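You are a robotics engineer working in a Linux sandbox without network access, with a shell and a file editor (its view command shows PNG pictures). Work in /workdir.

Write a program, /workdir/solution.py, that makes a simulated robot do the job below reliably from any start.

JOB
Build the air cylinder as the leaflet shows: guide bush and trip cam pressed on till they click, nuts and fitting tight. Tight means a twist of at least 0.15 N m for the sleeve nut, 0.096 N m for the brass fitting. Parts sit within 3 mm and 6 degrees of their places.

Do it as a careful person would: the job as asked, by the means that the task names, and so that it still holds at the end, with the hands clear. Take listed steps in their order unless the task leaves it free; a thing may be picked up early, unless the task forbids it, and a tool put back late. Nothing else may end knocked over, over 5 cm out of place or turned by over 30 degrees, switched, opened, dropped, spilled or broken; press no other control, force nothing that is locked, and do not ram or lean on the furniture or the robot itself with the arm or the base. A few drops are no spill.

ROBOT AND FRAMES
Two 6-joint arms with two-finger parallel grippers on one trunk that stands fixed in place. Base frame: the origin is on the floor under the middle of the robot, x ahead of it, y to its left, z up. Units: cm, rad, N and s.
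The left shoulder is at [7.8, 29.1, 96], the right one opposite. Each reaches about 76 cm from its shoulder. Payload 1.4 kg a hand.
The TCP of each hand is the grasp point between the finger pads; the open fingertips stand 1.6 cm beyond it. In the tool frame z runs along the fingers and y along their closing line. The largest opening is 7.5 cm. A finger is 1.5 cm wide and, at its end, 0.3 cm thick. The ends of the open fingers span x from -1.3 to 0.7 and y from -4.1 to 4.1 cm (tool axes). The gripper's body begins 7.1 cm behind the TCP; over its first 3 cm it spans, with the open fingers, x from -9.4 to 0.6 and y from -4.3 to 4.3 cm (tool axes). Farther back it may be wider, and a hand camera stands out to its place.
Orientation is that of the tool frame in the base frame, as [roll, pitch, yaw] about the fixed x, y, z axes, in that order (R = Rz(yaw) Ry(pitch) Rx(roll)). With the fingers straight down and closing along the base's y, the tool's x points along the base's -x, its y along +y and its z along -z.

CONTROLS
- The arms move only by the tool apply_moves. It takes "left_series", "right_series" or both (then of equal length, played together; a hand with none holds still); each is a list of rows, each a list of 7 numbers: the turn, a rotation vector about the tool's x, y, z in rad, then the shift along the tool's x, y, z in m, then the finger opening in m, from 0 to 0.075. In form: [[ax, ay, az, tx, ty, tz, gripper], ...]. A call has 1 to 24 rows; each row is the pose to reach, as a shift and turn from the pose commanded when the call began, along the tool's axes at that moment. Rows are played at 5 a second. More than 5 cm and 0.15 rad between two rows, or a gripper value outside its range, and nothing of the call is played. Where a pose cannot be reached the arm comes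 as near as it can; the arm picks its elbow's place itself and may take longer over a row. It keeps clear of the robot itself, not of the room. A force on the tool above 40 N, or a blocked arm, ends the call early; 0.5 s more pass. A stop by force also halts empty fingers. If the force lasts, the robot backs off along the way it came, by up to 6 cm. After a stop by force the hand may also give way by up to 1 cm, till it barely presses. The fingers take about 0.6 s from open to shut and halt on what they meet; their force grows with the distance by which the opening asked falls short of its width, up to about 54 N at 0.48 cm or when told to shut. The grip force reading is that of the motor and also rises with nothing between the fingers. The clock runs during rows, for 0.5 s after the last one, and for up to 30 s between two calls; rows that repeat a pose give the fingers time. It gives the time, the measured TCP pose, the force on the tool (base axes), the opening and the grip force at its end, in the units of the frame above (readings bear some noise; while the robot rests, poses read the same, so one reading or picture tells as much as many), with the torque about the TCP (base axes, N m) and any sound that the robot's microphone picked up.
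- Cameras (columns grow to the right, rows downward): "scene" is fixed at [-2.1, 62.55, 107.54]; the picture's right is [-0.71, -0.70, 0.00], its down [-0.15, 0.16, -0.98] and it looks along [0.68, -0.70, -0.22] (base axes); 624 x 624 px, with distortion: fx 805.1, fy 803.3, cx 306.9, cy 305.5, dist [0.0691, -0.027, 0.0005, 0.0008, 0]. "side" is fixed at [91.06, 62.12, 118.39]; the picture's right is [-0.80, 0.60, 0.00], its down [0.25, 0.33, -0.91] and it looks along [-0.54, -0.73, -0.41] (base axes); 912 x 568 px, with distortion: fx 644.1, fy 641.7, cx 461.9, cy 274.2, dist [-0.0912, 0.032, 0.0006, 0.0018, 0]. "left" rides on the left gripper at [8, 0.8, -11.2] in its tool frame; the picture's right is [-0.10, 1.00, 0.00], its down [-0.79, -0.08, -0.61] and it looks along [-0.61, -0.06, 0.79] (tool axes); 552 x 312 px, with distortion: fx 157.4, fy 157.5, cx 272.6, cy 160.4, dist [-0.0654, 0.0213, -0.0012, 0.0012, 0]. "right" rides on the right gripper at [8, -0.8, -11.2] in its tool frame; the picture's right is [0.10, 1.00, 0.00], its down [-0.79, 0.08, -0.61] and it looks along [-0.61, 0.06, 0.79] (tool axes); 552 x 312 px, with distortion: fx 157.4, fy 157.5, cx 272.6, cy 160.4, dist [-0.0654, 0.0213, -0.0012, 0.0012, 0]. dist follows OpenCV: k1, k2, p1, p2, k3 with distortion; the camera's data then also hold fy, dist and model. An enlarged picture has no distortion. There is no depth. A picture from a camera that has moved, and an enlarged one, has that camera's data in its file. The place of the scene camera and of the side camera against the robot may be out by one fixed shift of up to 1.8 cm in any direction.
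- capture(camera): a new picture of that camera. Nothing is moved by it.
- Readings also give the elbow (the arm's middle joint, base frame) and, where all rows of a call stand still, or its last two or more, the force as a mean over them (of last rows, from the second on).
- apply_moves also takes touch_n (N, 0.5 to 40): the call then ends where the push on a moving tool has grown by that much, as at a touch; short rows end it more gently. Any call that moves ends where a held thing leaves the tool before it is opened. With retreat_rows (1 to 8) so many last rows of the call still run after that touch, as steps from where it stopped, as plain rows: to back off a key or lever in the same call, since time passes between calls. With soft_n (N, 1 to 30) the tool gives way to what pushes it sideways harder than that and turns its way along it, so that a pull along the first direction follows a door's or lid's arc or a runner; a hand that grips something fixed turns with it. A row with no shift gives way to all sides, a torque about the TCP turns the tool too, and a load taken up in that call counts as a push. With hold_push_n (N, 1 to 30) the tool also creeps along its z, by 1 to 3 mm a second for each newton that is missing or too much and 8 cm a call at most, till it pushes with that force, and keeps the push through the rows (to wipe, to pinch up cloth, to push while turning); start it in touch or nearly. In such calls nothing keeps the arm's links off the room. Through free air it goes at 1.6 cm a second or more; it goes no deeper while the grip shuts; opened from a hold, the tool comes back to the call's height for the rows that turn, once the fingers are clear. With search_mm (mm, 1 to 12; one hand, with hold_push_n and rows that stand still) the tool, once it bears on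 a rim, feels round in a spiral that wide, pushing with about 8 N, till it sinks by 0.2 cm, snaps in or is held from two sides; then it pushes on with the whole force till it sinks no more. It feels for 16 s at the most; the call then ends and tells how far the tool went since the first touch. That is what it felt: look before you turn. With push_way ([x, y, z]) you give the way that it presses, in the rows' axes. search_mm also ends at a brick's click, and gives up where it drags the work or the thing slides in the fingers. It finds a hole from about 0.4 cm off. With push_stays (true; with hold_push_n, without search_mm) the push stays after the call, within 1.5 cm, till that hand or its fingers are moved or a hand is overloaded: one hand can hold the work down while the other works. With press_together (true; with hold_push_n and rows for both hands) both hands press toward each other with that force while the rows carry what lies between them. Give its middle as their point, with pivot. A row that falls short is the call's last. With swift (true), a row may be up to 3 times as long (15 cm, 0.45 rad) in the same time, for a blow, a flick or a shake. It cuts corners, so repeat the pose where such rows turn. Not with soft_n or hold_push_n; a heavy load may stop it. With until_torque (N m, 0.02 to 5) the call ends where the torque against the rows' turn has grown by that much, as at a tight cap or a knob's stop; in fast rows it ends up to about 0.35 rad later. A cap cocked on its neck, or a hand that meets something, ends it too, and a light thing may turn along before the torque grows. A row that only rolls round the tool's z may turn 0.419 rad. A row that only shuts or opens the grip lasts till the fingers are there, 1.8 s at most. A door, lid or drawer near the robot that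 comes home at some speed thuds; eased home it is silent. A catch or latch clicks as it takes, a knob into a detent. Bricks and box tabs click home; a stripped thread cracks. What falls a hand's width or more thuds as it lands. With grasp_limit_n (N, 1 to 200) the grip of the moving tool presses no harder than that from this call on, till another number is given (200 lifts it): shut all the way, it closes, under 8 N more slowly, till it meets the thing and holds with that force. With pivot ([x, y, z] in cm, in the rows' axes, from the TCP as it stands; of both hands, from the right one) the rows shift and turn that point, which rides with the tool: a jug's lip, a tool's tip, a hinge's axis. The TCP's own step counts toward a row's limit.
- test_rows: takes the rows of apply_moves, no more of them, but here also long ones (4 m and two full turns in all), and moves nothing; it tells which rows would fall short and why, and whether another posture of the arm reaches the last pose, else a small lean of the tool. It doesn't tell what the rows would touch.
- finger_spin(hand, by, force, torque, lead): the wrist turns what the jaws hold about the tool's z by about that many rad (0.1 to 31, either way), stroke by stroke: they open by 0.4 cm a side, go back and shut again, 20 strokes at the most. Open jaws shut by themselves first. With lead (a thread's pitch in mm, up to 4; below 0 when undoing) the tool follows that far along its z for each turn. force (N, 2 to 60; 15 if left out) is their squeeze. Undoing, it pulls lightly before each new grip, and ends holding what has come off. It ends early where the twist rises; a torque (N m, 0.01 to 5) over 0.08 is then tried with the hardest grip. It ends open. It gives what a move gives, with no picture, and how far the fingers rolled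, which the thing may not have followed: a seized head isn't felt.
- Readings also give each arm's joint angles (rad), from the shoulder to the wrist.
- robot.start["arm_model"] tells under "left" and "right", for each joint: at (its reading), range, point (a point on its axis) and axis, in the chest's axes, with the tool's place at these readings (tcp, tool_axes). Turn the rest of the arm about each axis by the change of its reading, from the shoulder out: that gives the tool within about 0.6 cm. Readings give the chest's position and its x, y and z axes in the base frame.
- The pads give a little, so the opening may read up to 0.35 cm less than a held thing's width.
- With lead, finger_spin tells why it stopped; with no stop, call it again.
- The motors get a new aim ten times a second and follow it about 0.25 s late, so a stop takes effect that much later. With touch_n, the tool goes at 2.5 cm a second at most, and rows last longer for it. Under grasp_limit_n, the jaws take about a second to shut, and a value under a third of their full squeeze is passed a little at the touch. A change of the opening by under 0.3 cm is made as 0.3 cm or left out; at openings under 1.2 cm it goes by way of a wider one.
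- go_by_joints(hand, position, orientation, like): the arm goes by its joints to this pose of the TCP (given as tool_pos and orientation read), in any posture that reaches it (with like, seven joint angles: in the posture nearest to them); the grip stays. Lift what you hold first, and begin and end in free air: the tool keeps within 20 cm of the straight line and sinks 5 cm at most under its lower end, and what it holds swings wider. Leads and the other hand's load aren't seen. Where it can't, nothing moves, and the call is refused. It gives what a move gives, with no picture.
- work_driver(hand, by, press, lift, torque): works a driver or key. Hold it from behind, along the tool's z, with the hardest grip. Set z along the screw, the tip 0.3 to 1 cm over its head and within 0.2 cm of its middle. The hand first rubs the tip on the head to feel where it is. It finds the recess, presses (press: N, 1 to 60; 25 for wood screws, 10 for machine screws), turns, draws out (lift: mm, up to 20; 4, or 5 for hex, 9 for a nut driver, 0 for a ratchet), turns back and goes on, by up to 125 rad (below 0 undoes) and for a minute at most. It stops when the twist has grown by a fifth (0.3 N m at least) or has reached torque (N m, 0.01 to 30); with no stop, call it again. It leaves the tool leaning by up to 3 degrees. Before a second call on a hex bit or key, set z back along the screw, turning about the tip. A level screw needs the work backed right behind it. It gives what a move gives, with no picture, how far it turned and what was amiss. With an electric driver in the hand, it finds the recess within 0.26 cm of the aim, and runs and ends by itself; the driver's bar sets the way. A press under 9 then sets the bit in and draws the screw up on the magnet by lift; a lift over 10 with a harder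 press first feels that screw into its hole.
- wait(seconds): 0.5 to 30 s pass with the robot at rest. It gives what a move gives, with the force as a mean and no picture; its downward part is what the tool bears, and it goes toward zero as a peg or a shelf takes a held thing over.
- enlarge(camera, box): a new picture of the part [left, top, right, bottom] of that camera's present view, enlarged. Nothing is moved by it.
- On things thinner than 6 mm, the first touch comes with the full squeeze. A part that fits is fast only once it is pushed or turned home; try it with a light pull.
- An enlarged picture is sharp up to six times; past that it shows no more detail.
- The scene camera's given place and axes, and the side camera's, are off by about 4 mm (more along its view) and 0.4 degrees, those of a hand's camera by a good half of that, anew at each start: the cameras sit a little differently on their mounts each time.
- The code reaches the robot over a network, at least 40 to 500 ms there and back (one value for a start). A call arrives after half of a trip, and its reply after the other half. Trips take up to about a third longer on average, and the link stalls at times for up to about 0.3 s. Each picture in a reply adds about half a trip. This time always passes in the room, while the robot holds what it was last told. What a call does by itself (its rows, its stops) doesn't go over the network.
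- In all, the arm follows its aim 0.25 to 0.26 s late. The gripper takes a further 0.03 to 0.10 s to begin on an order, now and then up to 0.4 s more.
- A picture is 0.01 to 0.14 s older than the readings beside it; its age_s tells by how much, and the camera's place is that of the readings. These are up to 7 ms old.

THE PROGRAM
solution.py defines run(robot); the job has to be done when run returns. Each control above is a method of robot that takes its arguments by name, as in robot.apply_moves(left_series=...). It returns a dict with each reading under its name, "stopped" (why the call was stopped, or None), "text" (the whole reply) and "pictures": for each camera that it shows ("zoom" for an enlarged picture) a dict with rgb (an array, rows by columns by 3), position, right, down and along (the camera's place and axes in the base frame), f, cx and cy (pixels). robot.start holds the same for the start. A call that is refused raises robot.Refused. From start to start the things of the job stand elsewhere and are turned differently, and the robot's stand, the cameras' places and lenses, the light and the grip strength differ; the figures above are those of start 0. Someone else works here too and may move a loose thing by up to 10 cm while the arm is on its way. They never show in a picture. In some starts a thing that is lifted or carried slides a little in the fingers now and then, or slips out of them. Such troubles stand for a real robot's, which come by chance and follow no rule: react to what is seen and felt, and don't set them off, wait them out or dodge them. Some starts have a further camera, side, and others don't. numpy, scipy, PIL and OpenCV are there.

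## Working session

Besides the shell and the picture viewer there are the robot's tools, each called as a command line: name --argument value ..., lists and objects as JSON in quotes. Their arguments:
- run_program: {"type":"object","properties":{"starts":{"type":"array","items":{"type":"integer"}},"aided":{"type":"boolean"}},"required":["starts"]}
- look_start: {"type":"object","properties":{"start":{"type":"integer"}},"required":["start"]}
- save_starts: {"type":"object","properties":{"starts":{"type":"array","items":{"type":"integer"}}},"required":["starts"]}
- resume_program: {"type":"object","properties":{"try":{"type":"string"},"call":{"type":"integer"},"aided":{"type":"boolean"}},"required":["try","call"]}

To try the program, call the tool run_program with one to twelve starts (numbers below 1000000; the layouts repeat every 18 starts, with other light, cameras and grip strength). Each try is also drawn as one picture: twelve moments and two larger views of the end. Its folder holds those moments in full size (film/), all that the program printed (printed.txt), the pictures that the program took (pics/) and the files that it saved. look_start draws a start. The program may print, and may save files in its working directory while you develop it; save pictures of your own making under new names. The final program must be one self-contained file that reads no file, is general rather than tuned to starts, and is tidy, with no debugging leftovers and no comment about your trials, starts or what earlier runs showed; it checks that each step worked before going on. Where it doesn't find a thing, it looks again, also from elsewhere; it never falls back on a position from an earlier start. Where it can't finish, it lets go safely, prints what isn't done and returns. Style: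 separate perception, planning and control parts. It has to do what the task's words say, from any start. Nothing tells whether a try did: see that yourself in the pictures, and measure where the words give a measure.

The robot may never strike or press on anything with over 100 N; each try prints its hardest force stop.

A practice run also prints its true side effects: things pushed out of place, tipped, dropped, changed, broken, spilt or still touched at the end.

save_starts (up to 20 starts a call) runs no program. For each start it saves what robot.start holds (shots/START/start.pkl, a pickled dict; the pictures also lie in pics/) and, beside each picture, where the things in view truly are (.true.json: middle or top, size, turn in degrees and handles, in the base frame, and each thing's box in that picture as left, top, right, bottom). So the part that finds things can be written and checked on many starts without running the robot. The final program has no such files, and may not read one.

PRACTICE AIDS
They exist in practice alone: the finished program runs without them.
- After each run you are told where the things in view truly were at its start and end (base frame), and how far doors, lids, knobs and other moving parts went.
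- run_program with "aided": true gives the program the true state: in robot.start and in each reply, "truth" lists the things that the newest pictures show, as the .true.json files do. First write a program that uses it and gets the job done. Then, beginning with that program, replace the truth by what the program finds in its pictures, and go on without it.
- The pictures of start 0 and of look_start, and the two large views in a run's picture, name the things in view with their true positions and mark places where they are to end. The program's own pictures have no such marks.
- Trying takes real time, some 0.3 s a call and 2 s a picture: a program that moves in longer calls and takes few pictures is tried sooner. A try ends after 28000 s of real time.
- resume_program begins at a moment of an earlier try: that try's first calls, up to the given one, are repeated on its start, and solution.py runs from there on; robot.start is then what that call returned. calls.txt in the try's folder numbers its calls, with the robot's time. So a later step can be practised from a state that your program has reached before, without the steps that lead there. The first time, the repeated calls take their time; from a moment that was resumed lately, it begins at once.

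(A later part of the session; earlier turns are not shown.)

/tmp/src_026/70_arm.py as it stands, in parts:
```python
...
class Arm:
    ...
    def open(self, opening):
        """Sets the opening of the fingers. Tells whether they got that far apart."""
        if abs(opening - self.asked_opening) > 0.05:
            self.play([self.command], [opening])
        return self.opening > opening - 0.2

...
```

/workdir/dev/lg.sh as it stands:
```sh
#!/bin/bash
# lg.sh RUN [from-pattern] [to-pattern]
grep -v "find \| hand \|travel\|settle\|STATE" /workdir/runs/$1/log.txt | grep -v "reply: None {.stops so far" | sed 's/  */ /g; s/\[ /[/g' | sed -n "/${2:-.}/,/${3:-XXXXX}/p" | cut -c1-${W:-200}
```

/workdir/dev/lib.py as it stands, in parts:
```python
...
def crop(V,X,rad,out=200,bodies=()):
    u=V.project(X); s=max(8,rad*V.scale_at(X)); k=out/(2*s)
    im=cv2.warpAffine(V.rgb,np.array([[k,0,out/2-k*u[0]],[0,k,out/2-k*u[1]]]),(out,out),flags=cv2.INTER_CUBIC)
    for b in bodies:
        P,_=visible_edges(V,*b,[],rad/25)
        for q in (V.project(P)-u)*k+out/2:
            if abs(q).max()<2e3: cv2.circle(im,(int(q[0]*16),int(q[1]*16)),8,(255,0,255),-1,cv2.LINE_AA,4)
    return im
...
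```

```bash
cd /workdir && W=190 dev/lg.sh 026_start98 "STEP 11 " "#1421"
```

```text
3776 1317 #815 STEP 11 screw on a sleeve nut
3776 1317 #815 misfit sleeve nut 63.77 
3779 1317 #815 PLAN sleeve nut 1.4 [l t9 l100 r2 c0.4 at [-13.3 11.5 1. ]] [l t100 l100 r2 c0.8 at [2.2 2.2 15.7]]
3790 1332 #821 lying sleeve nut merit 0.78 [0.241 -0.148 0.078 0.01 -0.007 -0.008] 
3795 1343 #826 grip width 2.06 of 2.20 force 57.4
3809 1353 #833 held sleeve nut merit 0.78 n 317 [-0.067 -0.011 0.086 0.003 0.004 0.017] 
3810 1353 #833 held sleeve nut merit 0.78 n 317 [-0.068 -0.012 0.086 0.006 0.004 0.018] 
3815 1360 #835 peck [0. 0.] sunk 0.59 off [0.109 -0.052] F [-2.6, -0.9, 2.1] 
3822 1360 #839 held sleeve nut merit 0.80 n 351 [0.08 0.004 -0.044 -0.002 -0.023 -0.015] 
3822 1360 #839 insert 0 miss [-0.004 -0.041 -0.053] tilt 0.03 F [-2.6, -0.9, 2.1]
3831 1364 #845 lying sleeve nut merit 0.89 [-0.006 0.005 -0.076 -0.035 0.009 0.001] 
3831 1364 #845 misfit sleeve nut 0.26 IN
3831 1364 #845 STROKE [r t20 l20 r4 c0.0 at [2.2 2.2 15.6]] 0.92 -1.18
3841 1380 #853 lying sleeve nut merit 1.08 [0.071 0.12 -0.067 0.036 -0.013 0. ] 
3846 1389 #858 grip width 2.13 of 2.20 force 16.2
3852 1392 #859 turn 1.18 total 1.2 height 0.47 limit 0.12 False off [0.055 -0.086 -0.023] F [-2.0, -3.6, -0.7] T [0.13, -0.1, 0.02] 
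3859 1402 #863 grip width 2.13 of 2.20 force 16.8
3868 1406 #864 turn 2.09 total 3.3 height 0.43 limit 0.12 False off [0.163 -0.149 -0.1 ] F [-2.8, -2.4, -0.9] T [-0.01, -0.06, 0.04] 
3873 1410 #865 grip width 2.06 of 2.20 force 57.3
3883 1414 #866 turn 2.10 total 5.4 height 0.40 limit 0.12 False off [-0.01 -0.056 -0.118] F [-4.4, -3.4, -0.2] T [0.3, -0.35, 0.04] 
3887 1418 #867 grip width 2.06 of 2.20 force 56.7
3897 1422 #868 turn 2.09 total 7.5 height 0.37 limit 0.12 False off [0.164 -0.146 -0.053] F [1.9, -1.0, 0.4] T [0.26, -0.17, 0.04] 
3902 1426 #869 grip width 2.10 of 2.20 force 57.1
3912 1430 #870 turn 2.09 total 9.6 height 0.33 limit 0.12 False off [0.106 -0.097 -0.061] F [-5.2, -4.7, -0.2] T [0.43, -0.29, 0.04] 
3920 1435 #871 grip width 2.06 of 2.20 force 57.4
3930 1439 #872 turn 2.09 total 11.6 height 0.30 limit 0.12 False off [0.072 -0.089 -0.077] F [-3.9, -4.5, -0.7] T [0.3, -0.18, 0.02] 
3935 1443 #873 grip width 2.06 of 2.20 force 57.2
3945 1447 #874 turn 2.09 total 13.7 height 0.27 limit 0.12 False off [0.109 -0.098 -0.094] F [-4.4, -4.4, -0.7] T [0.36, -0.3, 0.03] 
3949 1451 #875 grip width 2.10 of 2.20 force 56.9
3960 1455 #876 turn 2.09 total 15.8 height 0.23 limit 0.12 False off [0.175 -0.104 0.059] F [-4.8, -3.6, 0.0] T [0.28, -0.33, 0.02] 
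3965 1459 #877 grip width 2.06 of 2.20 force 56.5
3975 1463 #878 turn 2.09 total 17.9 height 0.20 limit 0.12 False off [0.145 -0.068 0.052] F [2.5, -0.6, 1.8] T [0.04, 0.01, 0.02] 
3979 1467 #879 grip width 2.06 of 2.20 force 56.9
3989 1471 #880 turn 2.09 total 20.0 height 0.17 limit 0.12 False off [0.07 -0.084 0.116] F [-0.3, -1.5, 0.6] T [-0.03, 0.21, 0.03] 
3995 1475 #881 grip width 2.10 of 2.20 force 57.0
4004 1480 #882 turn 2.09 total 22.1 height 0.14 limit 0.12 False off [0.111 -0.037 0.068] F [1.9, -0.2, 0.3] T [0.04, -0.02, 0.03] 
4008 1484 #883 grip width 2.06 of 2.20 force 57.4
4018 1488 #884 turn 2.08 total 24.2 height 0.10 limit 0.12 False off [0.162 -0.069 0.072] F [-1.3, -1.5, 0.0] T [-0.1, 0.18, 0.04] 
4022 1492 #885 grip width 2.06 of 2.20 force 57.1
4030 1495 #886 turn 1.38 total 25.6 height 0.08 limit 0.12 False off [0.142 0.01 -0.008] F [-3.1, -1.3, -0.4] T [0.05, -0.25, 0.05] 
4040 1500 #894 lying sleeve nut merit 1.04 [0.056 0.097 -0.006 -0.001 -0. 0. ] 
4040 1500 #894 STEP 12 screw on a sleeve nut
4040 1500 #894 misfit sleeve nut 71.84 
4043 1500 #894 PLAN sleeve nut 0.5 [r t28 l-60 r2 c0.0 at [-11.5 -18.8 1. ]] [r t59 l-60 r2 c0.2 at [2.2 -2.2 15.7]]
4056 1511 #899 lying sleeve nut merit 0.81 [0.272 0.047 0.068 -0.007 0. -0.004] 
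4062 1519 #902 grip width 2.06 of 2.20 force 57.3
4072 1525 #907 held sleeve nut merit 0.85 n 170 [-0.017 0.002 0.013 -0.001 -0.003 -0.002] 
4077 1530 #909 peck [0. 0.] sunk 0.31 off [-0.068 0.112] F [0.1, -1.8, 2.1] 
4082 1530 #912 held sleeve nut merit 0.86 n 173 [-0.012 -0.005 0.015 -0.002 -0.003 -0.003] 
4082 1530 #912 insert 0 miss [-0.008 0.146 0.298] tilt 0.00 F [0.1, -1.8, 2.1]
4091 1534 #916 held sleeve nut merit 0.88 n 164 [-0.014 0.008 0.016 0.001 -0. 0.002] 
4102 1544 #921 peck [0. 0.] sunk 0.70 off [-0.043 -0.036] F [1.3, -0.6, 3.3] 
4108 1544 #924 held sleeve nut merit 0.89 n 171 [-0.015 0.003 0.013 -0.002 -0.001 -0.003] 
4108 1544 #924 insert 1 miss [0.018 0.054 -0.1 ] tilt 0.01 F [1.3, -0.6, 3.3]
4120 1548 #929 lying sleeve nut merit 0.83 [0.028 0.122 -0.301 -0.004 0.001 -0. ] 
4120 1548 #929 misfit sleeve nut 0.42 IN
4121 1548 #929 STROKE [r t40 l40 r4 c1.3 at [2.2 -2.2 15.4]] 1.18 -1.64
4134 1559 #935 lying sleeve nut merit 1.00 [-0.034 -0.131 0.276 -0. 0. 0. ] 
4141 1567 #939 grip width 2.13 of 2.20 force 16.0
4157 1571 #940 turn 1.63 total 1.6 height 0.58 limit 0.12 False off [-0.011 0.021 -0.148] F [-4.3, -2.6, -0.8] T [0.11, -0.18, 0.04] 
4165 1576 #941 grip width 2.06 of 2.20 force 56.6
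4192 1584 #943 turn 2.81 total 4.4 height 0.53 limit 0.12 False off [0.052 -0.052 0.018] F [-0.7, -0.3, -0.1] T [0.01, 0.01, 0.02] 
4199 1589 #944 grip width 2.03 of 2.20 force 56.9
4222 1596 #946 turn 2.81 total 7.3 height 0.49 limit 0.12 False off [0.023 0.004 0.092] F [-0.7, -1.0, 0.4] T [-0.01, -0.02, 0.05] 
4228 1601 #947 grip width 2.06 of 2.20 force 56.9
4253 1608 #949 turn 2.81 total 10.1 height 0.44 limit 0.12 False off [0.04 -0.092 0.128] F [-2.2, -1.4, 0.4] T [0.03, 0.02, 0.08] 
4261 1613 #950 grip width 2.06 of 2.20 force 56.9
4286 1620 #952 turn 2.82 total 12.9 height 0.40 limit 0.12 False off [0.032 -0.033 0.041] F [-4.4, -1.2, -0.3] T [0.21, -0.12, 0.06] 
4292 1625 #953 grip width 2.06 of 2.20 force 56.7
4319 1632 #955 turn 2.81 total 15.7 height 0.36 limit 0.12 False off [0.02 -0.032 0.067] F [-2.1, -3.0, -0.2] T [-0.02, 0.03, 0.05] 
4327 1637 #956 grip width 2.06 of 2.20 force 57.0
4359 1645 #958 turn 2.81 total 18.5 height 0.31 limit 0.12 False off [0.033 -0.014 0.041] F [-2.8, -0.3, 0.3] T [0.22, -0.22, 0.01] 
4367 1650 #959 grip width 2.06 of 2.20 force 56.6
4400 1658 #961 turn 2.83 total 21.3 height 0.27 limit 0.12 False off [0.035 0.065 0.054] F [-5.3, -3.1, -0.3] T [0.21, -0.38, 0.0] 
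4410 1663 #962 grip width 2.06 of 2.20 force 57.7
4450 1671 #964 turn 2.82 total 24.2 height 0.22 limit 0.12 False off [0.077 -0.037 0.06 ] F [-0.4, 1.2, 1.5] T [0.04, -0.26, 0.02] 
4460 1676 #965 grip width 2.03 of 2.20 force 57.6
4496 1683 #967 turn 2.81 total 27.0 height 0.18 limit 0.12 False off [0.052 -0.017 0.056] F [-2.8, -2.1, 0.5] T [0.06, -0.05, 0.02] 
4506 1688 #968 grip width 2.06 of 2.20 force 56.8
4546 1695 #970 turn 2.81 total 29.8 height 0.13 limit 0.12 False off [0.037 0.01 0.051] F [-5.1, -2.0, -0.4] T [0.07, -0.27, 0.02] 
4555 1700 #971 grip width 2.06 of 2.20 force 57.0
4596 1707 #973 turn 2.81 total 32.6 height 0.09 limit 0.12 False off [0.041 -0.057 0.077] F [-0.6, -1.9, 0.7] T [-0.09, 0.18, 0.02] 
4607 1712 #974 grip width 2.06 of 2.20 force 56.8
4617 1714 #975 turn 0.38 total 33.0 height 0.08 limit 0.12 False off [0.118 0.053 0.103] F [0.8, -0.2, 1.8] T [0.05, -0.22, -0.01] 
4630 1720 #983 lying sleeve nut merit 1.08 [0.053 0.024 -0.034 -0.004 0. 0. ] 
4630 1720 #983 STEP 13 screw on a sleeve nut
4630 1720 #983 misfit sleeve nut 83.76 
4631 1720 #983 PLAN sleeve nut 0.4 [r t29 l60 r2 c0.0 at [-19. -16.5 1.1]] [r t59 l60 r2 c0.3 at [-2.2 2.2 15.7]]
4642 1727 #987 lying sleeve nut merit 0.86 [0.074 0.186 0.053 -0.013 -0.04 -0.008] 
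4655 1736 #991 grip width 2.06 of 2.20 force 57.3
4678 1744 #998 held sleeve nut merit 0.92 n 185 [0.048 0.038 -0.127 0.024 -0.126 -0.033] 
4694 1752 #1002 peck [0. 0.] sunk 0.19 off [0.293 -0.059] F [-5.2, -1.4, 8.6] 
4707 1755 #1003 peck [0.22 0. ] sunk 0.22 off [0.286 -0.01 ] F [-5.1, -1.6, 7.9] 
4721 1758 #1004 peck [0.11 0.191] sunk 0.03 off [0.525 0.26 ] F [0.8, -0.2, 1.9] 
4735 1761 #1005 peck [-0.11 0.191] sunk 0.05 off [0.615 0.336] F [-0.5, -0.4, 4.4] 
4750 1764 #1006 peck [-0.22 0. ] sunk 0.01 off [0.615 0.367] F [0.7, 0.0, 3.0] 
4761 1767 #1007 peck [-0.11 -0.191] sunk 0.28 off [0.298 0.098] F [0.4, 0.1, 0.5] 
4772 1767 #1011 held sleeve nut merit 0.80 n 285 [0.027 -0.064 -0.185 -0.031 -0.004 0.041] 
4772 1767 #1011 insert 0 miss [0.024 0.011 0.348] tilt 0.06 F [0.4, 0.1, 0.5]
4791 1770 #1016 held sleeve nut merit 0.93 n 225 [-0.017 -0.035 0.026 -0.028 0.005 0.037] 
4808 1779 #1021 peck [0. 0.] sunk 0.30 off [0.156 -0.103] F [-5.3, -0.7, 7.3] 
4820 1779 #1025 held sleeve nut merit 0.85 n 308 [-0.009 -0.022 -0.019 -0.007 -0.003 0.009] 
4820 1779 #1025 insert 1 miss [0.153 0.063 0.34 ] tilt 0.03 F [-5.3, -0.7, 7.3]
4837 1783 #1030 held sleeve nut merit 0.90 n 221 [-0.041 0.04 0.043 0.014 0. -0.018] 
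4849 1790 #1033 peck [0. 0.] sunk 0.24 off [0.145 0.035] F [-5.3, -0.4, 7.7] 
4862 1792 #1034 peck [0.22 0. ] sunk 0.21 off [0.113 0.056] F [-5.0, -0.5, 7.5] 
4875 1795 #1035 peck [0.11 0.191] sunk 0.38 off [0.074 -0.014] F [-3.6, -0.7, 6.6] 
4888 1795 #1039 held sleeve nut merit 0.83 n 286 [0.028 0.024 -0.109 0.013 -0. -0.018] 
4888 1795 #1039 insert 2 miss [0.158 0.081 0.265] tilt 0.03 F [-3.6, -0.7, 6.6]
4896 1798 #1040 SETBACK the sleeve nut does not go in 
4897 1798 #1040 FROM HAND sleeve nut rests [r t52 l53 r4 c0.7 at [-16. -16.5 1.5]]
4911 1804 #1043 held sleeve nut merit 0.78 n 250 [0.021 -0.002 0.018 0.003 0.002 -0.004] 
4912 1804 #1043 held sleeve nut merit 0.90 n 306 [-0.037 0.064 0.461 0.033 0.238 -0.052] 
4936 1812 #1049 lying sleeve nut merit 0.51 [0.052 -0.348 0.527 -0.088 0.262 0.001] 
4947 1818 #1054 lying sleeve nut merit 0.48 [0.797 0.257 0.097 -0.102 0.528 -0.001] 
4947 1818 #1054 SETBACK the sleeve nut is not where it should be 
5009 1869 #1102 check sleeve nut merit 0.93 n 418 [-14.544 -24.955 1.034]
5009 1869 #1102 check trip cam merit 1.36 n 446 [4.7 -23.499 1.246]
5009 1869 #1102 check brass fitting merit 0.95 n 495 [-17.212 -3.434 0.816]
5015 1869 #1102 misfit sleeve nut 72.25 
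5015 1869 #1102 PLAN sleeve nut 0.2 [r t17 l60 r4 c0.1 at [-14.6 -15.6 1. ]] [r t59 l60 r4 c0.2 at [-2.2 2.2 15.7]]
5024 1883 #1107 raised 0.83 against 0.92 -0.11591553688049316 -0.016835808753967285
5024 1883 #1107 lying sleeve nut merit 0.92 [0.005 0.008 0.129 0.062 -0.061 -0.003] 
5031 1894 #1113 grip width 2.06 of 2.20 force 57.4
5042 1901 #1119 held sleeve nut merit 0.61 n 209 [0.399 0.012 -0.076 0.008 0.066 -0.016] 
5042 1901 #1119 held sleeve nut merit 0.73 n 216 [-0.565 -0.177 -0.441 -0.007 -0.133 0.007] 
5052 1905 #1124 held sleeve nut merit 0.63 n 287 [0.063 -0.004 0.095 -0.003 0.03 0.006] 
5053 1905 #1124 held sleeve nut merit 0.61 n 286 [0.067 -0.007 0.094 -0.005 0.037 0.012] 
5067 1914 #1128 peck [0. 0.] sunk -0.13 off [0.111 -0.27 ] F [-3.1, 2.3, 5.8] 
5072 1917 #1129 peck [0.22 0. ] sunk -0.17 off [0.157 -0.216] F [-2.4, 1.9, 6.0] 
5078 1919 #1130 peck [0.11 0.191] sunk -0.13 off [0.071 -0.379] F [-2.8, 1.5, 6.4] 
5085 1922 #1131 peck [-0.11 0.191] sunk -0.13 off [0.155 -0.416] F [-0.9, 1.1, 5.1] 
5091 1925 #1132 peck [-0.22 0. ] sunk -0.12 off [0.212 -0.267] F [-2.8, 3.1, 6.3] 
5097 1928 #1133 peck [-0.11 -0.191] sunk -0.12 off [0.171 -0.205] F [-2.1, 1.3, 6.6] 
5104 1930 #1134 peck [0.11 -0.191] sunk -0.15 off [0.162 -0.213] F [-4.6, 2.2, 7.3] 
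5115 1933 #1135 peck [0.44 0. ] sunk -0.18 off [0.164 -0.238] F [-3.3, -0.3, 5.2] 
5126 1936 #1136 peck [0.356 0.259] sunk -0.20 off [0.084 -0.407] F [-0.6, 1.4, 4.9] 
5135 1938 #1137 peck [0.136 0.418] sunk -0.15 off [0.174 -0.398] F [-2.8, 1.3, 5.8] 
5142 1941 #1138 peck [-0.136 0.418] sunk 0.60 off [0.069 -0.121] F [-1.5, -1.8, 2.5] 
5153 1941 #1142 held sleeve nut merit 0.63 n 332 [-0.077 -0.013 -0.139 -0.002 -0.027 0.004] 
5154 1941 #1142 held sleeve nut merit 0.59 n 331 [-0.171 -0.118 0.335 -0.016 -0.225 0.048] 
5154 1941 #1142 insert 0 miss [-0.07 0.35 0.08] tilt 0.02 F [-1.5, -1.8, 2.5]
5165 1945 #1143 reply: None {'heard': 'thud'}
5174 1947 #1148 rival 0.30 against 0.52 misfit 0.27 against 1.61
5174 1947 #1148 lying sleeve nut merit 0.52 [0.455 -0.163 -0.366 0.056 -0.003 0. ] 
5187 1955 #1154 rival 0.21 against 0.30 misfit 0.25 against 1.90
5187 1955 #1154 lying sleeve nut merit 0.21 [-0.041 0.064 0.047 -0.002 0.013 0. ] 
5187 1955 #1154 SETBACK the sleeve nut is not where it should be 
5261 2010 #1202 check sleeve nut merit 0.92 n 391 [-14.558 -24.941 1.018]
5261 2010 #1202 check trip cam merit 1.37 n 455 [4.701 -23.5 1.244]
5261 2010 #1202 check brass fitting merit 1.04 n 513 [-17.197 -3.4 0.84 ]
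5270 2010 #1202 misfit sleeve nut 61.51 
5273 2010 #1202 PLAN sleeve nut 4.3 [l t49 l-130 r2 c0.1 at [-4.6 13.7 1.5]] [l t39 l-130 r4 c0.2 at [-16. 15. 1.1]]
5291 2029 #1208 lying sleeve nut merit 0.85 [0.004 0.021 0.025 -0.011 0.01 0. ] 
5298 2037 #1212 grip width 2.03 of 2.20 force 57.0
5314 2044 #1217 held sleeve nut merit 1.01 n 323 [0.2 -0.011 -0.009 -0.001 0.104 0.001] 
5335 2051 #1224 raised 0.78 against 0.84 -0.09758877754211426 -0.007948338985443115
5335 2051 #1224 lying sleeve nut merit 0.84 [-0.584 -0.23 -0.157 0.097 -0.168 -0.01 ] 
5335 2051 #1224 misfit sleeve nut 63.94 
5335 2051 #1224 PLAN sleeve nut 0.2 [l t27 l50 r2 c0.0 at [-16.4 14.8 1. ]] [l t50 l50 r2 c0.2 at [-2.2 2.2 15.7]]
5350 2061 #1229 raised 0.61 against 0.76 -0.11127233505249023 -0.023190855979919434
5350 2061 #1229 lying sleeve nut merit 0.76 [0.003 -0.017 0.045 0.016 -0.031 0.005] 
5357 2070 #1232 grip width 2.06 of 2.20 force 57.0
5373 2075 #1238 held sleeve nut merit 0.90 n 190 [0.012 0.012 0.007 -0.006 0.071 0.008] 
5385 2085 #1242 peck [0. 0.] sunk 0.65 off [0.093 -0.086] F [0.9, -2.3, 2.0] 
5403 2085 #1246 held sleeve nut merit 0.93 n 277 [0.008 0.001 -0.06 0.008 -0.001 -0.012] 
5403 2085 #1246 insert 0 miss [0.071 0.011 -0.08 ] tilt 0.01 F [0.9, -2.3, 2.0]
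5417 2090 #1252 lying sleeve nut merit 0.80 [0.054 0.018 -0.074 0.002 0.002 0. ] 
5417 2090 #1252 misfit sleeve nut 0.19 IN
5417 2090 #1252 STROKE [r t20 l20 r4 c0.7 at [-2.2 2.2 15.6]] 1.51 -1.77
5432 2105 #1259 lying sleeve nut merit 0.80 [0.073 0.143 -0.255 -0.004 -0.008 -0. ] 
5442 2116 #1263 grip width 2.06 of 2.20 force 56.9
5474 2123 #1265 turn 3.27 total 3.3 height 0.25 limit 0.12 False off [-0.069 -0.182 -0.076] F [-2.4, -2.4, 0.2] T [0.11, -0.02, 0.06] 
5483 2128 #1266 grip width 2.06 of 2.20 force 57.2
5519 2134 #1268 turn 3.27 total 6.5 height 0.20 limit 0.12 False off [-0.077 -0.209 -0.023] F [-3.7, -2.2, 0.1] T [0.17, -0.18, 0.03] 
5528 2140 #1269 grip width 2.06 of 2.20 force 57.3
5562 2146 #1271 turn 3.27 total 9.8 height 0.15 limit 0.12 False off [-0.098 -0.202 -0.101] F [0.9, -0.6, -0.4] T [0.04, 0.09, 0.02] 
5569 2151 #1272 grip width 2.06 of 2.20 force 57.2
5599 2158 #1274 turn 3.27 total 13.1 height 0.09 limit 0.12 False off [-0.085 -0.219 -0.03 ] F [-3.3, -4.2, 0.0] T [0.21, -0.06, 0.02] 
5606 2163 #1275 grip width 2.06 of 2.20 force 57.5
5616 2165 #1276 turn 0.83 total 13.9 height 0.08 limit 0.12 False off [0. 0.117 -0.094] F [2.5, -0.1, 3.2] T [0.05, 0.11, 0.04] 
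5628 2171 #1284 lying sleeve nut merit 0.79 [0.14 0.175 0.004 -0.002 -0.004 -0. ] 
5628 2171 #1284 STEP 14 screw on a sleeve nut
5628 2171 #1284 misfit sleeve nut 87.24 
5628 2171 #1284 PLAN sleeve nut 0.5 [r t29 l-60 r2 c0.0 at [-14.7 -25.2 1.1]] [r t59 l-60 r2 c0.2 at [-2.2 -2.2 15.7]]
5637 2178 #1288 raised 0.76 against 0.87 -0.19945120811462402 -0.013515114784240723
5637 2178 #1288 lying sleeve nut merit 0.87 [0.14 0.246 0.021 -0. 0. 0.009] 
5643 2186 #1292 grip width 2.06 of 2.20 force 57.4
5656 2193 #1297 held sleeve nut merit 0.91 n 173 [0.028 0.01 0.045 -0.002 -0.002 -0.003] 
5670 2202 #1302 peck [0. 0.] sunk 0.53 off [0.041 0.023] F [-2.3, -0.3, -0.2] 
5677 2202 #1305 held sleeve nut merit 0.92 n 177 [-0.009 0.001 0.014 -0.001 -0.004 -0.001] 
5677 2202 #1305 insert 0 miss [-0.057 0.099 0.068] tilt 0.02 F [-2.3, -0.3, -0.2]
5693 2207 #1310 lying sleeve nut merit 0.95 [-0.086 0.204 -0.403 -0.011 -0.017 -0. ] 
5693 2207 #1310 misfit sleeve nut 0.74 IN
5694 2207 #1310 STROKE [r t20 l20 r4 c0.0 at [-2.2 -2.2 15.3]] 1.05 -1.57
5708 2217 #1316 lying sleeve nut merit 0.75 [0.1 -0.02 0.152 0.014 0.012 0. ] 
5721 2232 #1322 grip width 2.06 of 2.20 force 56.9
5743 2236 #1323 turn 2.61 total 2.6 height 0.34 limit 0.12 False off [-0.06 -0.073 -0.013] F [-0.5, 0.0, 0.3] T [-0.18, 0.25, 0.05] 
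5751 2241 #1324 grip width 2.06 of 2.20 force 56.6
5780 2247 #1325 turn 2.62 total 5.2 height 0.30 limit 0.12 False off [-0.07 -0.002 -0.012] F [-0.2, 0.4, 1.5] T [0.21, -0.15, 0.03] 
5788 2251 #1326 grip width 2.06 of 2.20 force 56.7
5812 2256 #1327 turn 2.62 total 7.8 height 0.25 limit 0.12 False off [-0.045 -0.056 -0.009] F [-2.7, -0.6, 0.4] T [-0.04, -0.16, 0.01] 
5820 2260 #1328 grip width 2.06 of 2.20 force 56.5
5845 2265 #1329 turn 2.61 total 10.5 height 0.21 limit 0.12 False off [0.021 -0.096 -0.117] F [-0.5, -0.7, 0.1] T [-0.05, 0.27, 0.03] 
5854 2269 #1330 grip width 2.06 of 2.20 force 56.6
5880 2274 #1331 turn 2.61 total 13.1 height 0.17 limit 0.12 False off [-0.012 -0.036 0.004] F [0.5, -0.5, -0.1] T [0.04, 0.03, 0.06] 
5890 2278 #1332 grip width 2.06 of 2.20 force 56.8
5918 2284 #1333 turn 2.61 total 15.7 height 0.13 limit 0.12 False off [-0.013 -0.104 -0.024] F [-0.3, 0.1, -0.5] T [-0.22, 0.33, 0.03] 
5928 2288 #1334 grip width 2.06 of 2.20 force 57.3
5953 2293 #1335 turn 2.61 total 18.3 height 0.09 limit 0.12 False off [0.015 -0.005 0.027] F [-4.0, -1.2, 0.1] T [0.14, -0.1, 0.04] 
5963 2298 #1336 grip width 2.06 of 2.20 force 57.0
5973 2300 #1337 turn 0.54 total 18.8 height 0.08 limit 0.12 False off [0.049 -0.06 0.05 ] F [3.1, 0.6, 1.6] T [-0.01, -0.06, 0.04] 
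5987 2305 #1345 lying sleeve nut merit 0.75 [-0.026 0.114 0.081 0.005 -0.008 0. ] 
5987 2305 #1345 STEP 15 tighten a sleeve nut
5988 2305 #1345 STROKE [r t20 l20 r4 c0.0 at [-2.2 -2.2 15.2]] 1.05 -1.57
5997 2310 #1350 lying sleeve nut merit 0.78 [-0.003 -0.002 0.01 0.001 0.002 0. ] 
6008 2322 #1354 grip width 2.06 of 2.20 force 57.0
6031 2326 #1355 turn 2.61 total 2.6 height 0.13 limit 0.33 False off [0.095 -0.092 0.067] F [-3.4, -1.0, -0.5] T [-0.15, -0.18, 0.02] 
6040 2331 #1356 grip width 2.06 of 2.20 force 56.9
6060 2336 #1357 turn 2.62 total 5.2 height 0.09 limit 0.33 False off [0.108 -0.103 0.059] F [2.0, 0.3, 0.1] T [0.03, 0.36, 0.03] 
6068 2340 #1358 grip width 2.06 of 2.20 force 57.6
6086 2345 #1359 turn 2.61 total 7.8 height 0.05 limit 0.33 False off [0.075 -0.093 0.1 ] F [2.4, -0.1, 2.1] T [-0.02, 0.29, 0.05] 
6094 2349 #1360 grip width 2.06 of 2.20 force 56.7
6117 2354 #1361 turn 2.61 total 10.4 height 0.00 limit 0.33 False off [0.138 -0.054 0.012] F [-3.2, -2.2, 0.2] T [0.08, -0.37, 0.06] 
6127 2359 #1362 grip width 2.06 of 2.20 force 56.9
6146 2364 #1363 turn 2.62 total 13.1 height 0.00 limit 0.33 False off [0.111 -0.053 -0.073] F [-3.5, -2.7, -0.7] T [0.12, -0.32, 0.02] 
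6154 2368 #1364 grip width 2.06 of 2.20 force 56.8
6180 2373 #1365 turn 2.61 total 15.7 height 0.00 limit 0.33 False off [0.16 -0.082 -0.083] F [-2.7, -1.8, 0.1] T [-0.12, -0.21, 0.05] 
6188 2377 #1366 grip width 2.06 of 2.20 force 56.8
6216 2382 #1367 turn 2.61 total 18.3 height 0.00 limit 0.33 False off [0.084 -0.068 -0.143] F [-0.3, -1.8, 0.4] T [-0.01, 0.24, 0.02] 
6226 2387 #1368 grip width 2.06 of 2.20 force 56.9
6258 2392 #1369 reply: stopped in row 16 (right hand): the torque grew by the amount asked; the commanded pose is now the measured one {}
6258 2392 #1369 turn 1.90 total 20.2 height 0.00 limit 0.33 True off [0.067 0.053 -0.181] F [-0.8, -0.2, 0.4] T [0.1, 0.01, -0.16] 
6267 2394 #1370 grip width 2.06 of 2.20 force 57.4
6273 2396 #1371 reply: stopped in row 3 (right hand): the torque grew by the amount asked; the commanded pose is now the measured one {}
6273 2396 #1371 turn 0.13 total 20.3 height 0.00 limit 0.33 True off [0.128 0.124 0.078] F [-2.2, -1.1, -0.8] T [0.02, -0.17, -0.25] 
6285 2401 #1379 lying sleeve nut merit 0.71 [-0.106 -0.167 0.24 0.03 -0.005 -0. ] 
6285 2401 #1379 SETBACK the sleeve nut has not gone down 
6286 2401 #1379 STROKE [r t20 l20 r4 c0.0 at [-2.2 -2.2 15.3]] 1.05 -1.57
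6293 2405 #1384 lying sleeve nut merit 0.71 [-0.014 -0.017 0.024 0.001 -0.006 -0.001] 
6302 2415 #1387 grip width 2.06 of 2.20 force 56.9
6311 2416 #1388 reply: stopped in row 3 (right hand): the torque grew by the amount asked; the commanded pose is now the measured one {}
6311 2416 #1388 turn 0.18 total 0.2 height 0.26 limit 0.33 True off [0.115 0.236 0.054] F [-1.8, -0.4, 0.7] T [-0.01, 0.01, -0.15] 
6319 2419 #1389 grip width 2.06 of 2.20 force 56.9
6324 2421 #1390 reply: stopped in row 3 (right hand): the torque grew by the amount asked; the commanded pose is now the measured one {}
6324 2421 #1390 turn 0.08 total 0.3 height 0.26 limit 0.33 True off [-0.018 0.066 -0.056] F [-1.2, -0.5, -1.3] T [-0.02, -0.02, -0.19] 
6338 2426 #1398 lying sleeve nut merit 0.72 [-0.078 -0.13 -0.076 0.018 0.009 -0. ] 
6338 2426 #1398 SETBACK the sleeve nut has not gone down 
6339 2426 #1398 STROKE [r t20 l20 r4 c0.0 at [-2.2 -2.2 15.3]] 1.05 -1.57
6350 2430 #1406 lying sleeve nut merit 0.68 [-0.011 -0.019 0.019 0.006 -0.004 -0. ] 
6362 2443 #1410 grip width 2.06 of 2.20 force 57.2
6369 2444 #1411 reply: stopped in row 2 (right hand): the torque grew by the amount asked; the commanded pose is now the measured one {}
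6369 2444 #1411 turn 0.05 total 0.1 height 0.20 limit 0.33 True off [0.106 0.174 0.049] F [-2.8, -0.1, -0.7] T [0.11, -0.18, -0.21] 
6378 2448 #1412 grip width 2.06 of 2.20 force 56.7
6384 2449 #1413 reply: stopped in row 3 (right hand): the torque grew by the amount asked; the commanded pose is now the measured one {}
6384 2449 #1413 turn 0.12 total 0.2 height 0.20 limit 0.33 True off [0.01 0.117 0.006] F [-1.5, 1.2, -0.9] T [0.03, 0.02, -0.25] 
6399 2454 #1421 lying sleeve nut merit 0.70 [-0.087 -0.143 0. 0.023 0.007 -0. ] 
```

```bash
cd /workdir && python3 - <<'EOF'
from PIL import Image
import numpy as np
ns=[929,935,998,1011,1043,1119,1124,1142,1259,1310,1379,1398]
ims=[Image.open(f'runs/026_start98/fits/{n:04d}.jpg') for n in ns]
W=Image.new('RGB',(520*3,260*4))
for k,i in enumerate(ims): W.paste(i.crop((0,0,520,260)),(k%3*520,k//3*260))
W.save('/tmp/a.png')
EOF
```

```text
(no output)
```

View /tmp/a.png

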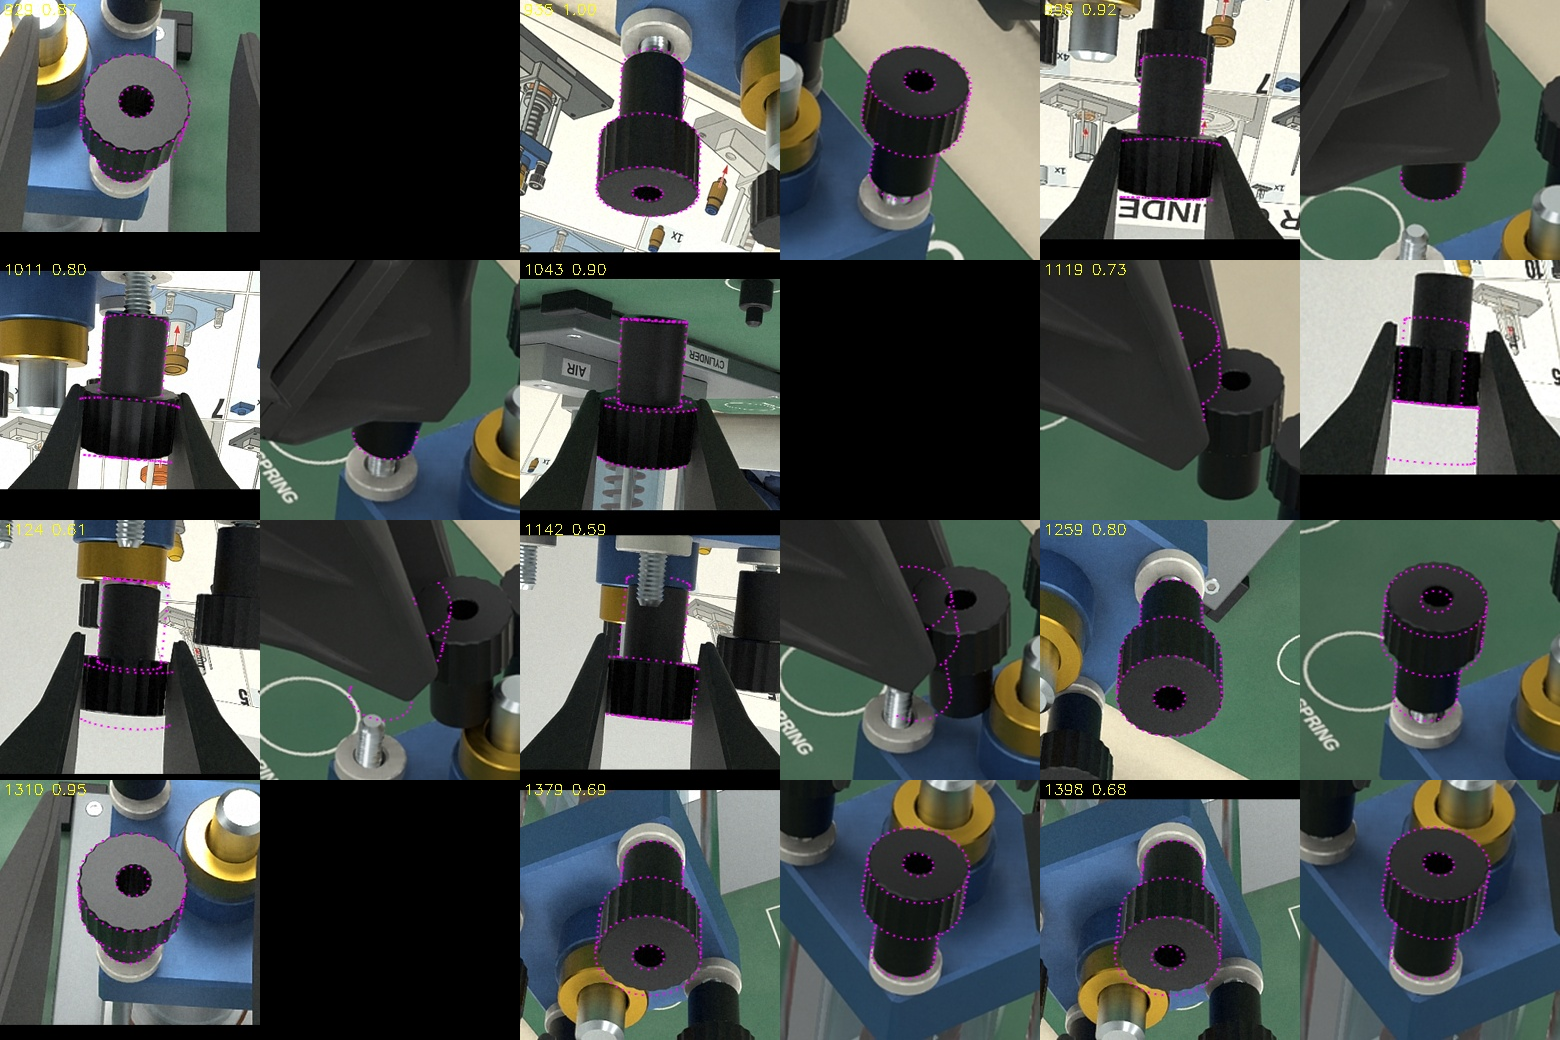

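```bash
cd /workdir && grep -h " fixed " runs/026_*/log.txt | sed 's/  */ /g'; grep " hand " runs/026_start98/log.txt | sed 's/  */ /g' | awk '{n=substr($3,2)+0; if (n>880 && n<1420) print}' | cut -c1-140 | tail -42; cat dev/replay.py | head -70
```

```text
 105 50 #51 fixed scene share 0.71 found 1863 [ 0.082 -0.65 0.051 0.003 -0. -0.005]
 119 50 #55 fixed side share 0.71 found 1816 [-0.25 -0.88 -0.237 0.002 -0.001 -0. ]
 124 56 #53 fixed scene share 0.76 found 1871 [ 0.348 -0.255 -1.016 -0.001 0.002 -0.002]
 138 56 #56 fixed side share 0.71 found 1727 [ 0.329 -0.563 -1.571 -0.002 -0.001 -0.002]
 108 55 #52 fixed scene share 0.71 found 1979 [ 0.061 -1.257 0.022 -0. 0. 0.005]
 120 55 #55 fixed side share 0.70 found 1631 [-0.279 -1.531 -0.524 0.004 0.001 -0. ]
 110 50 #53 fixed scene share 0.74 found 1925 [ 0.372 -0.667 0.026 0.001 0.004 0.005]
 119 50 #56 fixed side share 0.62 found 1271 [ 0.04 -0.835 -0.17 0.006 -0.001 -0.001]
 103 55 #53 fixed scene share 0.71 found 2164 [-0.077 0.316 -0.383 -0.001 -0.006 0.003]
 85 64 #52 fixed scene share 0.73 found 2247 [ 0.79 -0.225 -0.553 0.004 0.002 0.005]
 95 64 #56 fixed side share 0.70 found 2038 [ 0.806 -0.545 -0.283 0. -0.002 -0. ]
 79 47 #52 fixed scene share 0.72 found 1635 [-0.446 0.948 -0.658 0.002 0.001 -0.006]
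 88 47 #55 fixed side share 0.75 found 1547 [-0.29 1.113 -0.089 0.001 -0. -0.002]
 97 49 #52 fixed scene share 0.73 found 1901 [ 0.421 -0.618 -0.45 0. 0.003 -0.004]
 107 49 #55 fixed side share 0.66 found 1393 [ 0.344 -0.533 -0.437 0.002 0.002 -0.001]
 78 53 #53 fixed scene share 0.69 found 1691 [ 0.75 1.126 -2.584 -0.001 -0.002 -0. ]
 79 51 #52 fixed scene share 0.70 found 1868 [-0.036 -0.872 -1.249 0. -0.006 0. ]
 88 51 #55 fixed side share 0.70 found 1496 [-0.442 -1.358 -1.536 -0.002 -0.002 -0.001]
4959 1830 #1062 hand left doubt 0.19 share 0.65 found 1331 [ 0.003 0.005 0.023 -0. 0.001 0. ]
4965 1834 #1067 hand left doubt 0.20 share 0.64 found 790 [-0.024 -0.001 -0.013 0. -0. 0. ]
4971 1838 #1072 hand left doubt 0.19 share 0.56 found 753 [-0.1 0.027 -0.065 0. -0.004 0.001]
4974 1841 #1075 hand left doubt 0.19 share 0.49 found 346 [-0.088 -0.068 -0.023 -0.001 -0. -0.002]
4984 1850 #1082 hand right doubt 0.20 share 0.73 found 1493 [-0.001 -0.059 -0.006 -0.001 -0. -0.003]
4989 1854 #1088 hand right doubt 0.16 share 0.70 found 693 [-0.037 0.057 -0.025 -0.001 0. 0.003]
4996 1860 #1093 hand right doubt 0.18 share 0.63 found 706 [-0.106 -0.048 -0.086 0. -0.004 -0. ]
5000 1865 #1096 hand right doubt 0.17 share 0.69 found 683 [-0.038 0.133 -0.051 0.001 -0. 0.003]
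5022 1883 #1106 hand right doubt 0.14 share 0.83 found 159 [ 0.053 -0.1 0.009 0. -0.001 -0.002]
5040 1901 #1118 hand right doubt 0.19 share 0.57 found 521 [-0.062 -0.142 0.033 0. -0. 0.001]
5049 1905 #1123 hand right doubt 0.17 share 0.57 found 577 [-0.018 0.04 -0.034 -0. 0. 0. ]
5148 1941 #1141 hand right doubt 0.16 share 0.63 found 707 [-0.005 -0.006 0.049 0.001 -0. 0.001]
5170 1947 #1147 hand right doubt 0.18 share 0.56 found 522 [-0.051 0.052 -0.081 -0.001 -0.001 0.001]
5183 1955 #1153 hand right doubt 0.20 share 0.55 found 314 [-0.135 0.064 -0.106 -0. -0.003 0.001]
5202 1970 #1162 hand left doubt 0.25 share 0.67 found 1257 [ 0.002 0.095 -0.017 -0.003 -0. 0.002]
5209 1975 #1167 hand left doubt 0.19 share 0.63 found 694 [ 0.004 0.017 -0.014 -0. 0. 0. ]
5218 1980 #1173 hand left doubt 0.18 share 0.58 found 1061 [-0.152 -0.053 -0.036 0.001 -0.003 -0.001]
5222 1984 #1176 hand left doubt 0.19 share 0.49 found 327 [-0.053 -0.024 -0.069 -0.001 -0.002 0.001]
5233 1992 #1183 hand right doubt 0.19 share 0.73 found 1351 [-0.017 -0.02 0.045 -0.001 0. -0.002]
5239 1996 #1189 hand right doubt 0.16 share 0.74 found 780 [-0.015 0.046 -0.021 -0. 0. 0.002]
5246 2002 #1194 hand right doubt 0.18 share 0.62 found 667 [-0.112 -0.057 -0.087 0. -0.003 -0.001]
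5251 2006 #1197 hand right doubt 0.17 share 0.69 found 660 [-0.016 0.016 -0.043 0.001 -0.001 -0.002]
5288 2029 #1207 hand left doubt 0.19 share 0.62 found 473 [ 0.003 0.108 -0.018 -0. 0.003 0.003]
5312 2044 #1216 hand left doubt 0.20 share 0.69 found 297 [ 0.182 0.108 0.077 -0.001 0.001 0.002]
5332 2051 #1223 hand left doubt 0.16 share 0.69 found 279 [-0.085 -0.091 -0.023 -0.001 0.002 -0.003]
5345 2061 #1228 hand left doubt 0.17 share 0.62 found 173 [ 0.008 -0.037 0.03 -0.001 -0.002 -0.001]
5369 2075 #1237 hand left doubt 0.19 share 0.47 found 373 [ 0.001 0. -0.089 0.001 -0.003 0.003]
5392 2085 #1245 hand left doubt 0.17 share 0.54 found 504 [ 0.035 0.025 -0.017 -0.001 -0. 0.002]
5413 2090 #1251 hand left doubt 0.18 share 0.43 found 276 [-0.06 -0.001 0.013 -0.002 -0. -0. ]
5429 2105 #1258 hand right doubt 0.17 share 0.64 found 787 [-0.137 0.046 -0.023 -0.001 -0.004 -0.001]
5625 2171 #1283 hand right doubt 0.17 share 0.65 found 807 [-0.038 0.047 0.018 -0. 0. 0. ]
5634 2178 #1287 hand right doubt 0.15 share 0.74 found 298 [-0.019 -0.021 0.04 0.001 0.002 0.003]
5656 2193 #1297 hand right doubt 0.17 share 0.73 found 722 [-0.133 0.016 -0.025 -0.002 -0.004 -0.002]
5676 2202 #1305 hand right doubt 0.16 share 0.72 found 657 [-0.098 0.073 0.059 0. -0. 0. ]
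5692 2207 #1310 hand right doubt 0.17 share 0.71 found 686 [ 0.008 -0.023 -0.005 -0. -0.002 0. ]
5704 2217 #1315 hand right doubt 0.17 share 0.63 found 964 [-0.17 -0.088 -0.033 0.002 -0.004 -0.004]
5984 2305 #1344 hand right doubt 0.17 share 0.63 found 964 [-0.05 0.038 -0.005 -0.001 -0.001 0.001]
5993 2310 #1349 hand right doubt 0.17 share 0.63 found 967 [-0.005 0.078 0.012 -0. 0. 0.002]
6282 2401 #1378 hand right doubt 0.17 share 0.64 found 985 [ 0.066 -0.064 -0.017 0. 0.001 -0.002]
6290 2405 #1383 hand right doubt 0.17 share 0.64 found 993 [ 0.017 0.028 0.033 0. -0. 0.001]
6335 2426 #1397 hand right doubt 0.17 share 0.65 found 1006 [-0.01 0.027 -0.026 0. 0. 0.001]
6346 2430 #1405 hand right doubt 0.17 share 0.64 found 989 [ 0.009 0.029 -0.015 0. -0. 0.001]
"""Replays steps of a run with its own code and stores every refit as a case: replay.py RUN:step,step ..."""
import sys, os, glob, pickle, json, copy, tempfile, traceback, time
import numpy as np
from PIL import Image
class Stop(BaseException): pass
def replay(arg):
    run,step=arg; d=f'/workdir/runs/{run}'; out=f'/workdir/cases/{run}_{step}.pkl'
    if os.path.exists(out): return
    os.chdir(tempfile.mkdtemp()); import types; M=types.ModuleType('sol'); G=M.__dict__; exec(compile(open(d+'/solution.py').read(),'sol','exec'),G)
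    R={}; f=open(d+'/replies.pkl','rb')
    while True:
        try: r=pickle.load(f); R[r[0]]=r
        except EOFError: break
    fs=sorted((f for f in glob.glob(d+'/pics/*.json') if not os.path.basename(f).startswith('000') and 'true' not in f),key=lambda f:int(os.path.basename(f).split('_')[0]))
    P=dict(zip([n for n in R if R[n][1] in('capture','enlarge')],fs))
    def pic(f):
        p=json.load(open(f)); p['rgb']=np.array(Image.open(f[:-5]+'.png').convert('RGB')); p['file']=f; return p
    class Robot:
        class Refused(Exception): pass
        def __getattr__(s,name):
            def call(**a):
                n=G['_N'][0]+1
                if n not in R or R[n][1]!=name: raise Stop(f'diverged at {n} {name}')
                r=dict(R[n][3])
                if n in P: r['pictures']={a['camera'] if name=='capture' else 'zoom':pic(P[n])}
                return r
            return call
    robot=Robot(); robot.start={'pictures':{c:pic(f'{d}/pics/000_{c}.json') for c in('left','right','scene','side')}} if os.path.exists(d+'/pics/000_left.json') else {}
    class U(pickle.Unpickler):
        def persistent_load(s,key): return robot if key=='robot' else G[key[6:]] if key.startswith('class ') else G['_SHARED'][int(key)]
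    job,truth,n=U(open(glob.glob(f'{d}/state_{step}_*.pkl')[0],'rb')).load(); G['_TRUTH'].update(truth); G['_N'][:]=n
    init=G['View'].__init__
    def vinit(s,camera,picture,*a,**k): init(s,camera,picture,*a,**k); s.file=picture.get('file')
    G['View'].__init__=vinit; G['trace_fit']=G['trace_survey']=lambda *a:None
    cases=[]; plain=G['refit']; on=G['Eyes'].on; last={}
    def eyes_on(s,arm,points): last['arm']=arm; return on(s,arm,points)
    G['Eyes'].on=eyes_on
    def refit(kind,pose,views,occluders,shift,turn,axes=None):
        fit,merit=plain(kind,pose,views,occluders,shift,turn,axes); fr=sys._getframe(1); who=fr.f_code.co_name; arm=last.get('arm')
        if who!='in_doubt':
            vs=[copy.copy(v) for v in views]
            for v in vs: v.rgb=v.tone=None
            T=G['_TRUTH']; tr=[(np.array(t['centre'])-T['origin'],t.get('tilt'),t.get('yaw')) for t in T.get('now',[]) if G['_NAMES'].get(t['name']) is kind]
            cases.append(dict(run=run,n=G['_N'][0],who='held' if axes is not None else 'guide' if who=='see_held' else 'lying',kind=kind,pose=pose,views=vs,occluders=list(occluders),shift=shift,turn=turn,axes=axes,
              fit=fit.pose,merit=merit,expected=fit.expected,truth=tr,tool=arm.pose,opening=arm.opening,side=arm.side,mount=arm.mount))
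        return fit,merit
    G['refit']=refit
    find_pose=G['Eyes'].find_pose
    def eyes_find(s,views,information,doubt,**bodies):
        vs=[copy.copy(v) for v in views]; guess=views[0].pose
        fit=find_pose(s,views,information,doubt,**bodies); arm=sys._getframe(1).f_locals.get('arm')
        for v in vs: v.rgb=v.tone=None
        if arm: cases.append(dict(run=run,n=G['_N'][0],who='hand',views=vs,pose=guess,information=information,doubt=doubt,bodies=bodies,fit=fit.pose,cov=fit.covariance,share=fit.share,found=fit.found,
              expected=fit.expected,angles=arm.angles,mount=arm.mount,side=arm.side,held=arm.held.kind if arm.held else None,opening=arm.opening,truth=[]))
        return fit
    G['Eyes'].find_pose=eyes_find
    def no_survey(*a): raise Stop('survey')
    if not os.environ.get('SURVEYS'): G['Surveyor'].survey=no_survey
    t0=time.time()
    try: job.carry_out(job.steps()[step][1]); end='done'
    except Stop as e: end=str(e)
    except Exception: end=traceback.format_exc()[-300:]
    class Pk(pickle.Pickler):
        def persistent_id(s,obj):
            if isinstance(obj,type) and G.get(obj.__name__) is obj: return 'class '+obj.__name__
            return next((str(i) for i,o in G['_SHARED'].items() if o is obj),None) if isinstance(obj,(G['Shape'],G['Kind'])) else None
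    with open(out,'wb') as f: Pk(f).dump(cases)
    print(run,step,len(cases),'%.0fs'%(time.time()-t0),end,flush=True)
if __name__=='__main__':
    jobs=[]
```

```bash
cd /workdir && export OMP_NUM_THREADS=1 OPENBLAS_NUM_THREADS=1 && sed -i "s/def refit(kind,pose,views,occluders,shift,turn,axes=None):/def refit(kind,pose,views,occluders,shift,turn,axes=None,*more,**kw):/; s/plain(kind,pose,views,occluders,shift,turn,axes);/plain(kind,pose,views,occluders,shift,turn,axes,*more,**kw);/; s/mount=arm.mount))\$/mount=arm.mount,more=more))/" dev/replay.py && tail -8 dev/replay.py && time SURVEYS=1 timeout 500 python3 dev/replay.py 026_start98:15,13,12,14 2>&1 | tail
```

```text
if __name__=='__main__':
    jobs=[]
    for a in sys.argv[1:]:
        pat,steps=a.split(':')
        for d in sorted(glob.glob('/workdir/runs/'+pat)):
            jobs+=[(os.path.basename(d),int(s)) for s in steps.split(',') if glob.glob(f'{d}/state_{s}_*.pkl')]
    import multiprocessing as mp
    with mp.Pool(2,maxtasksperchild=1) as p: p.map(replay,jobs,1)
Setback: the sleeve nut has not gone down.
Setback: the sleeve nut has not gone down.
Setback: the sleeve nut has not gone down.
026_start98 15 48 65s diverged at 1523 capture
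026_start98 12 18 15s done
026_start98 14 16 15s done
Setback: the sleeve nut does not go in.
Setback: the sleeve nut is not where it should be.
Setback: the sleeve nut is not where it should be.
026_start98 13 85 114s done
real	1m56.653s
user	3m24.624s
sys	0m3.522s
```

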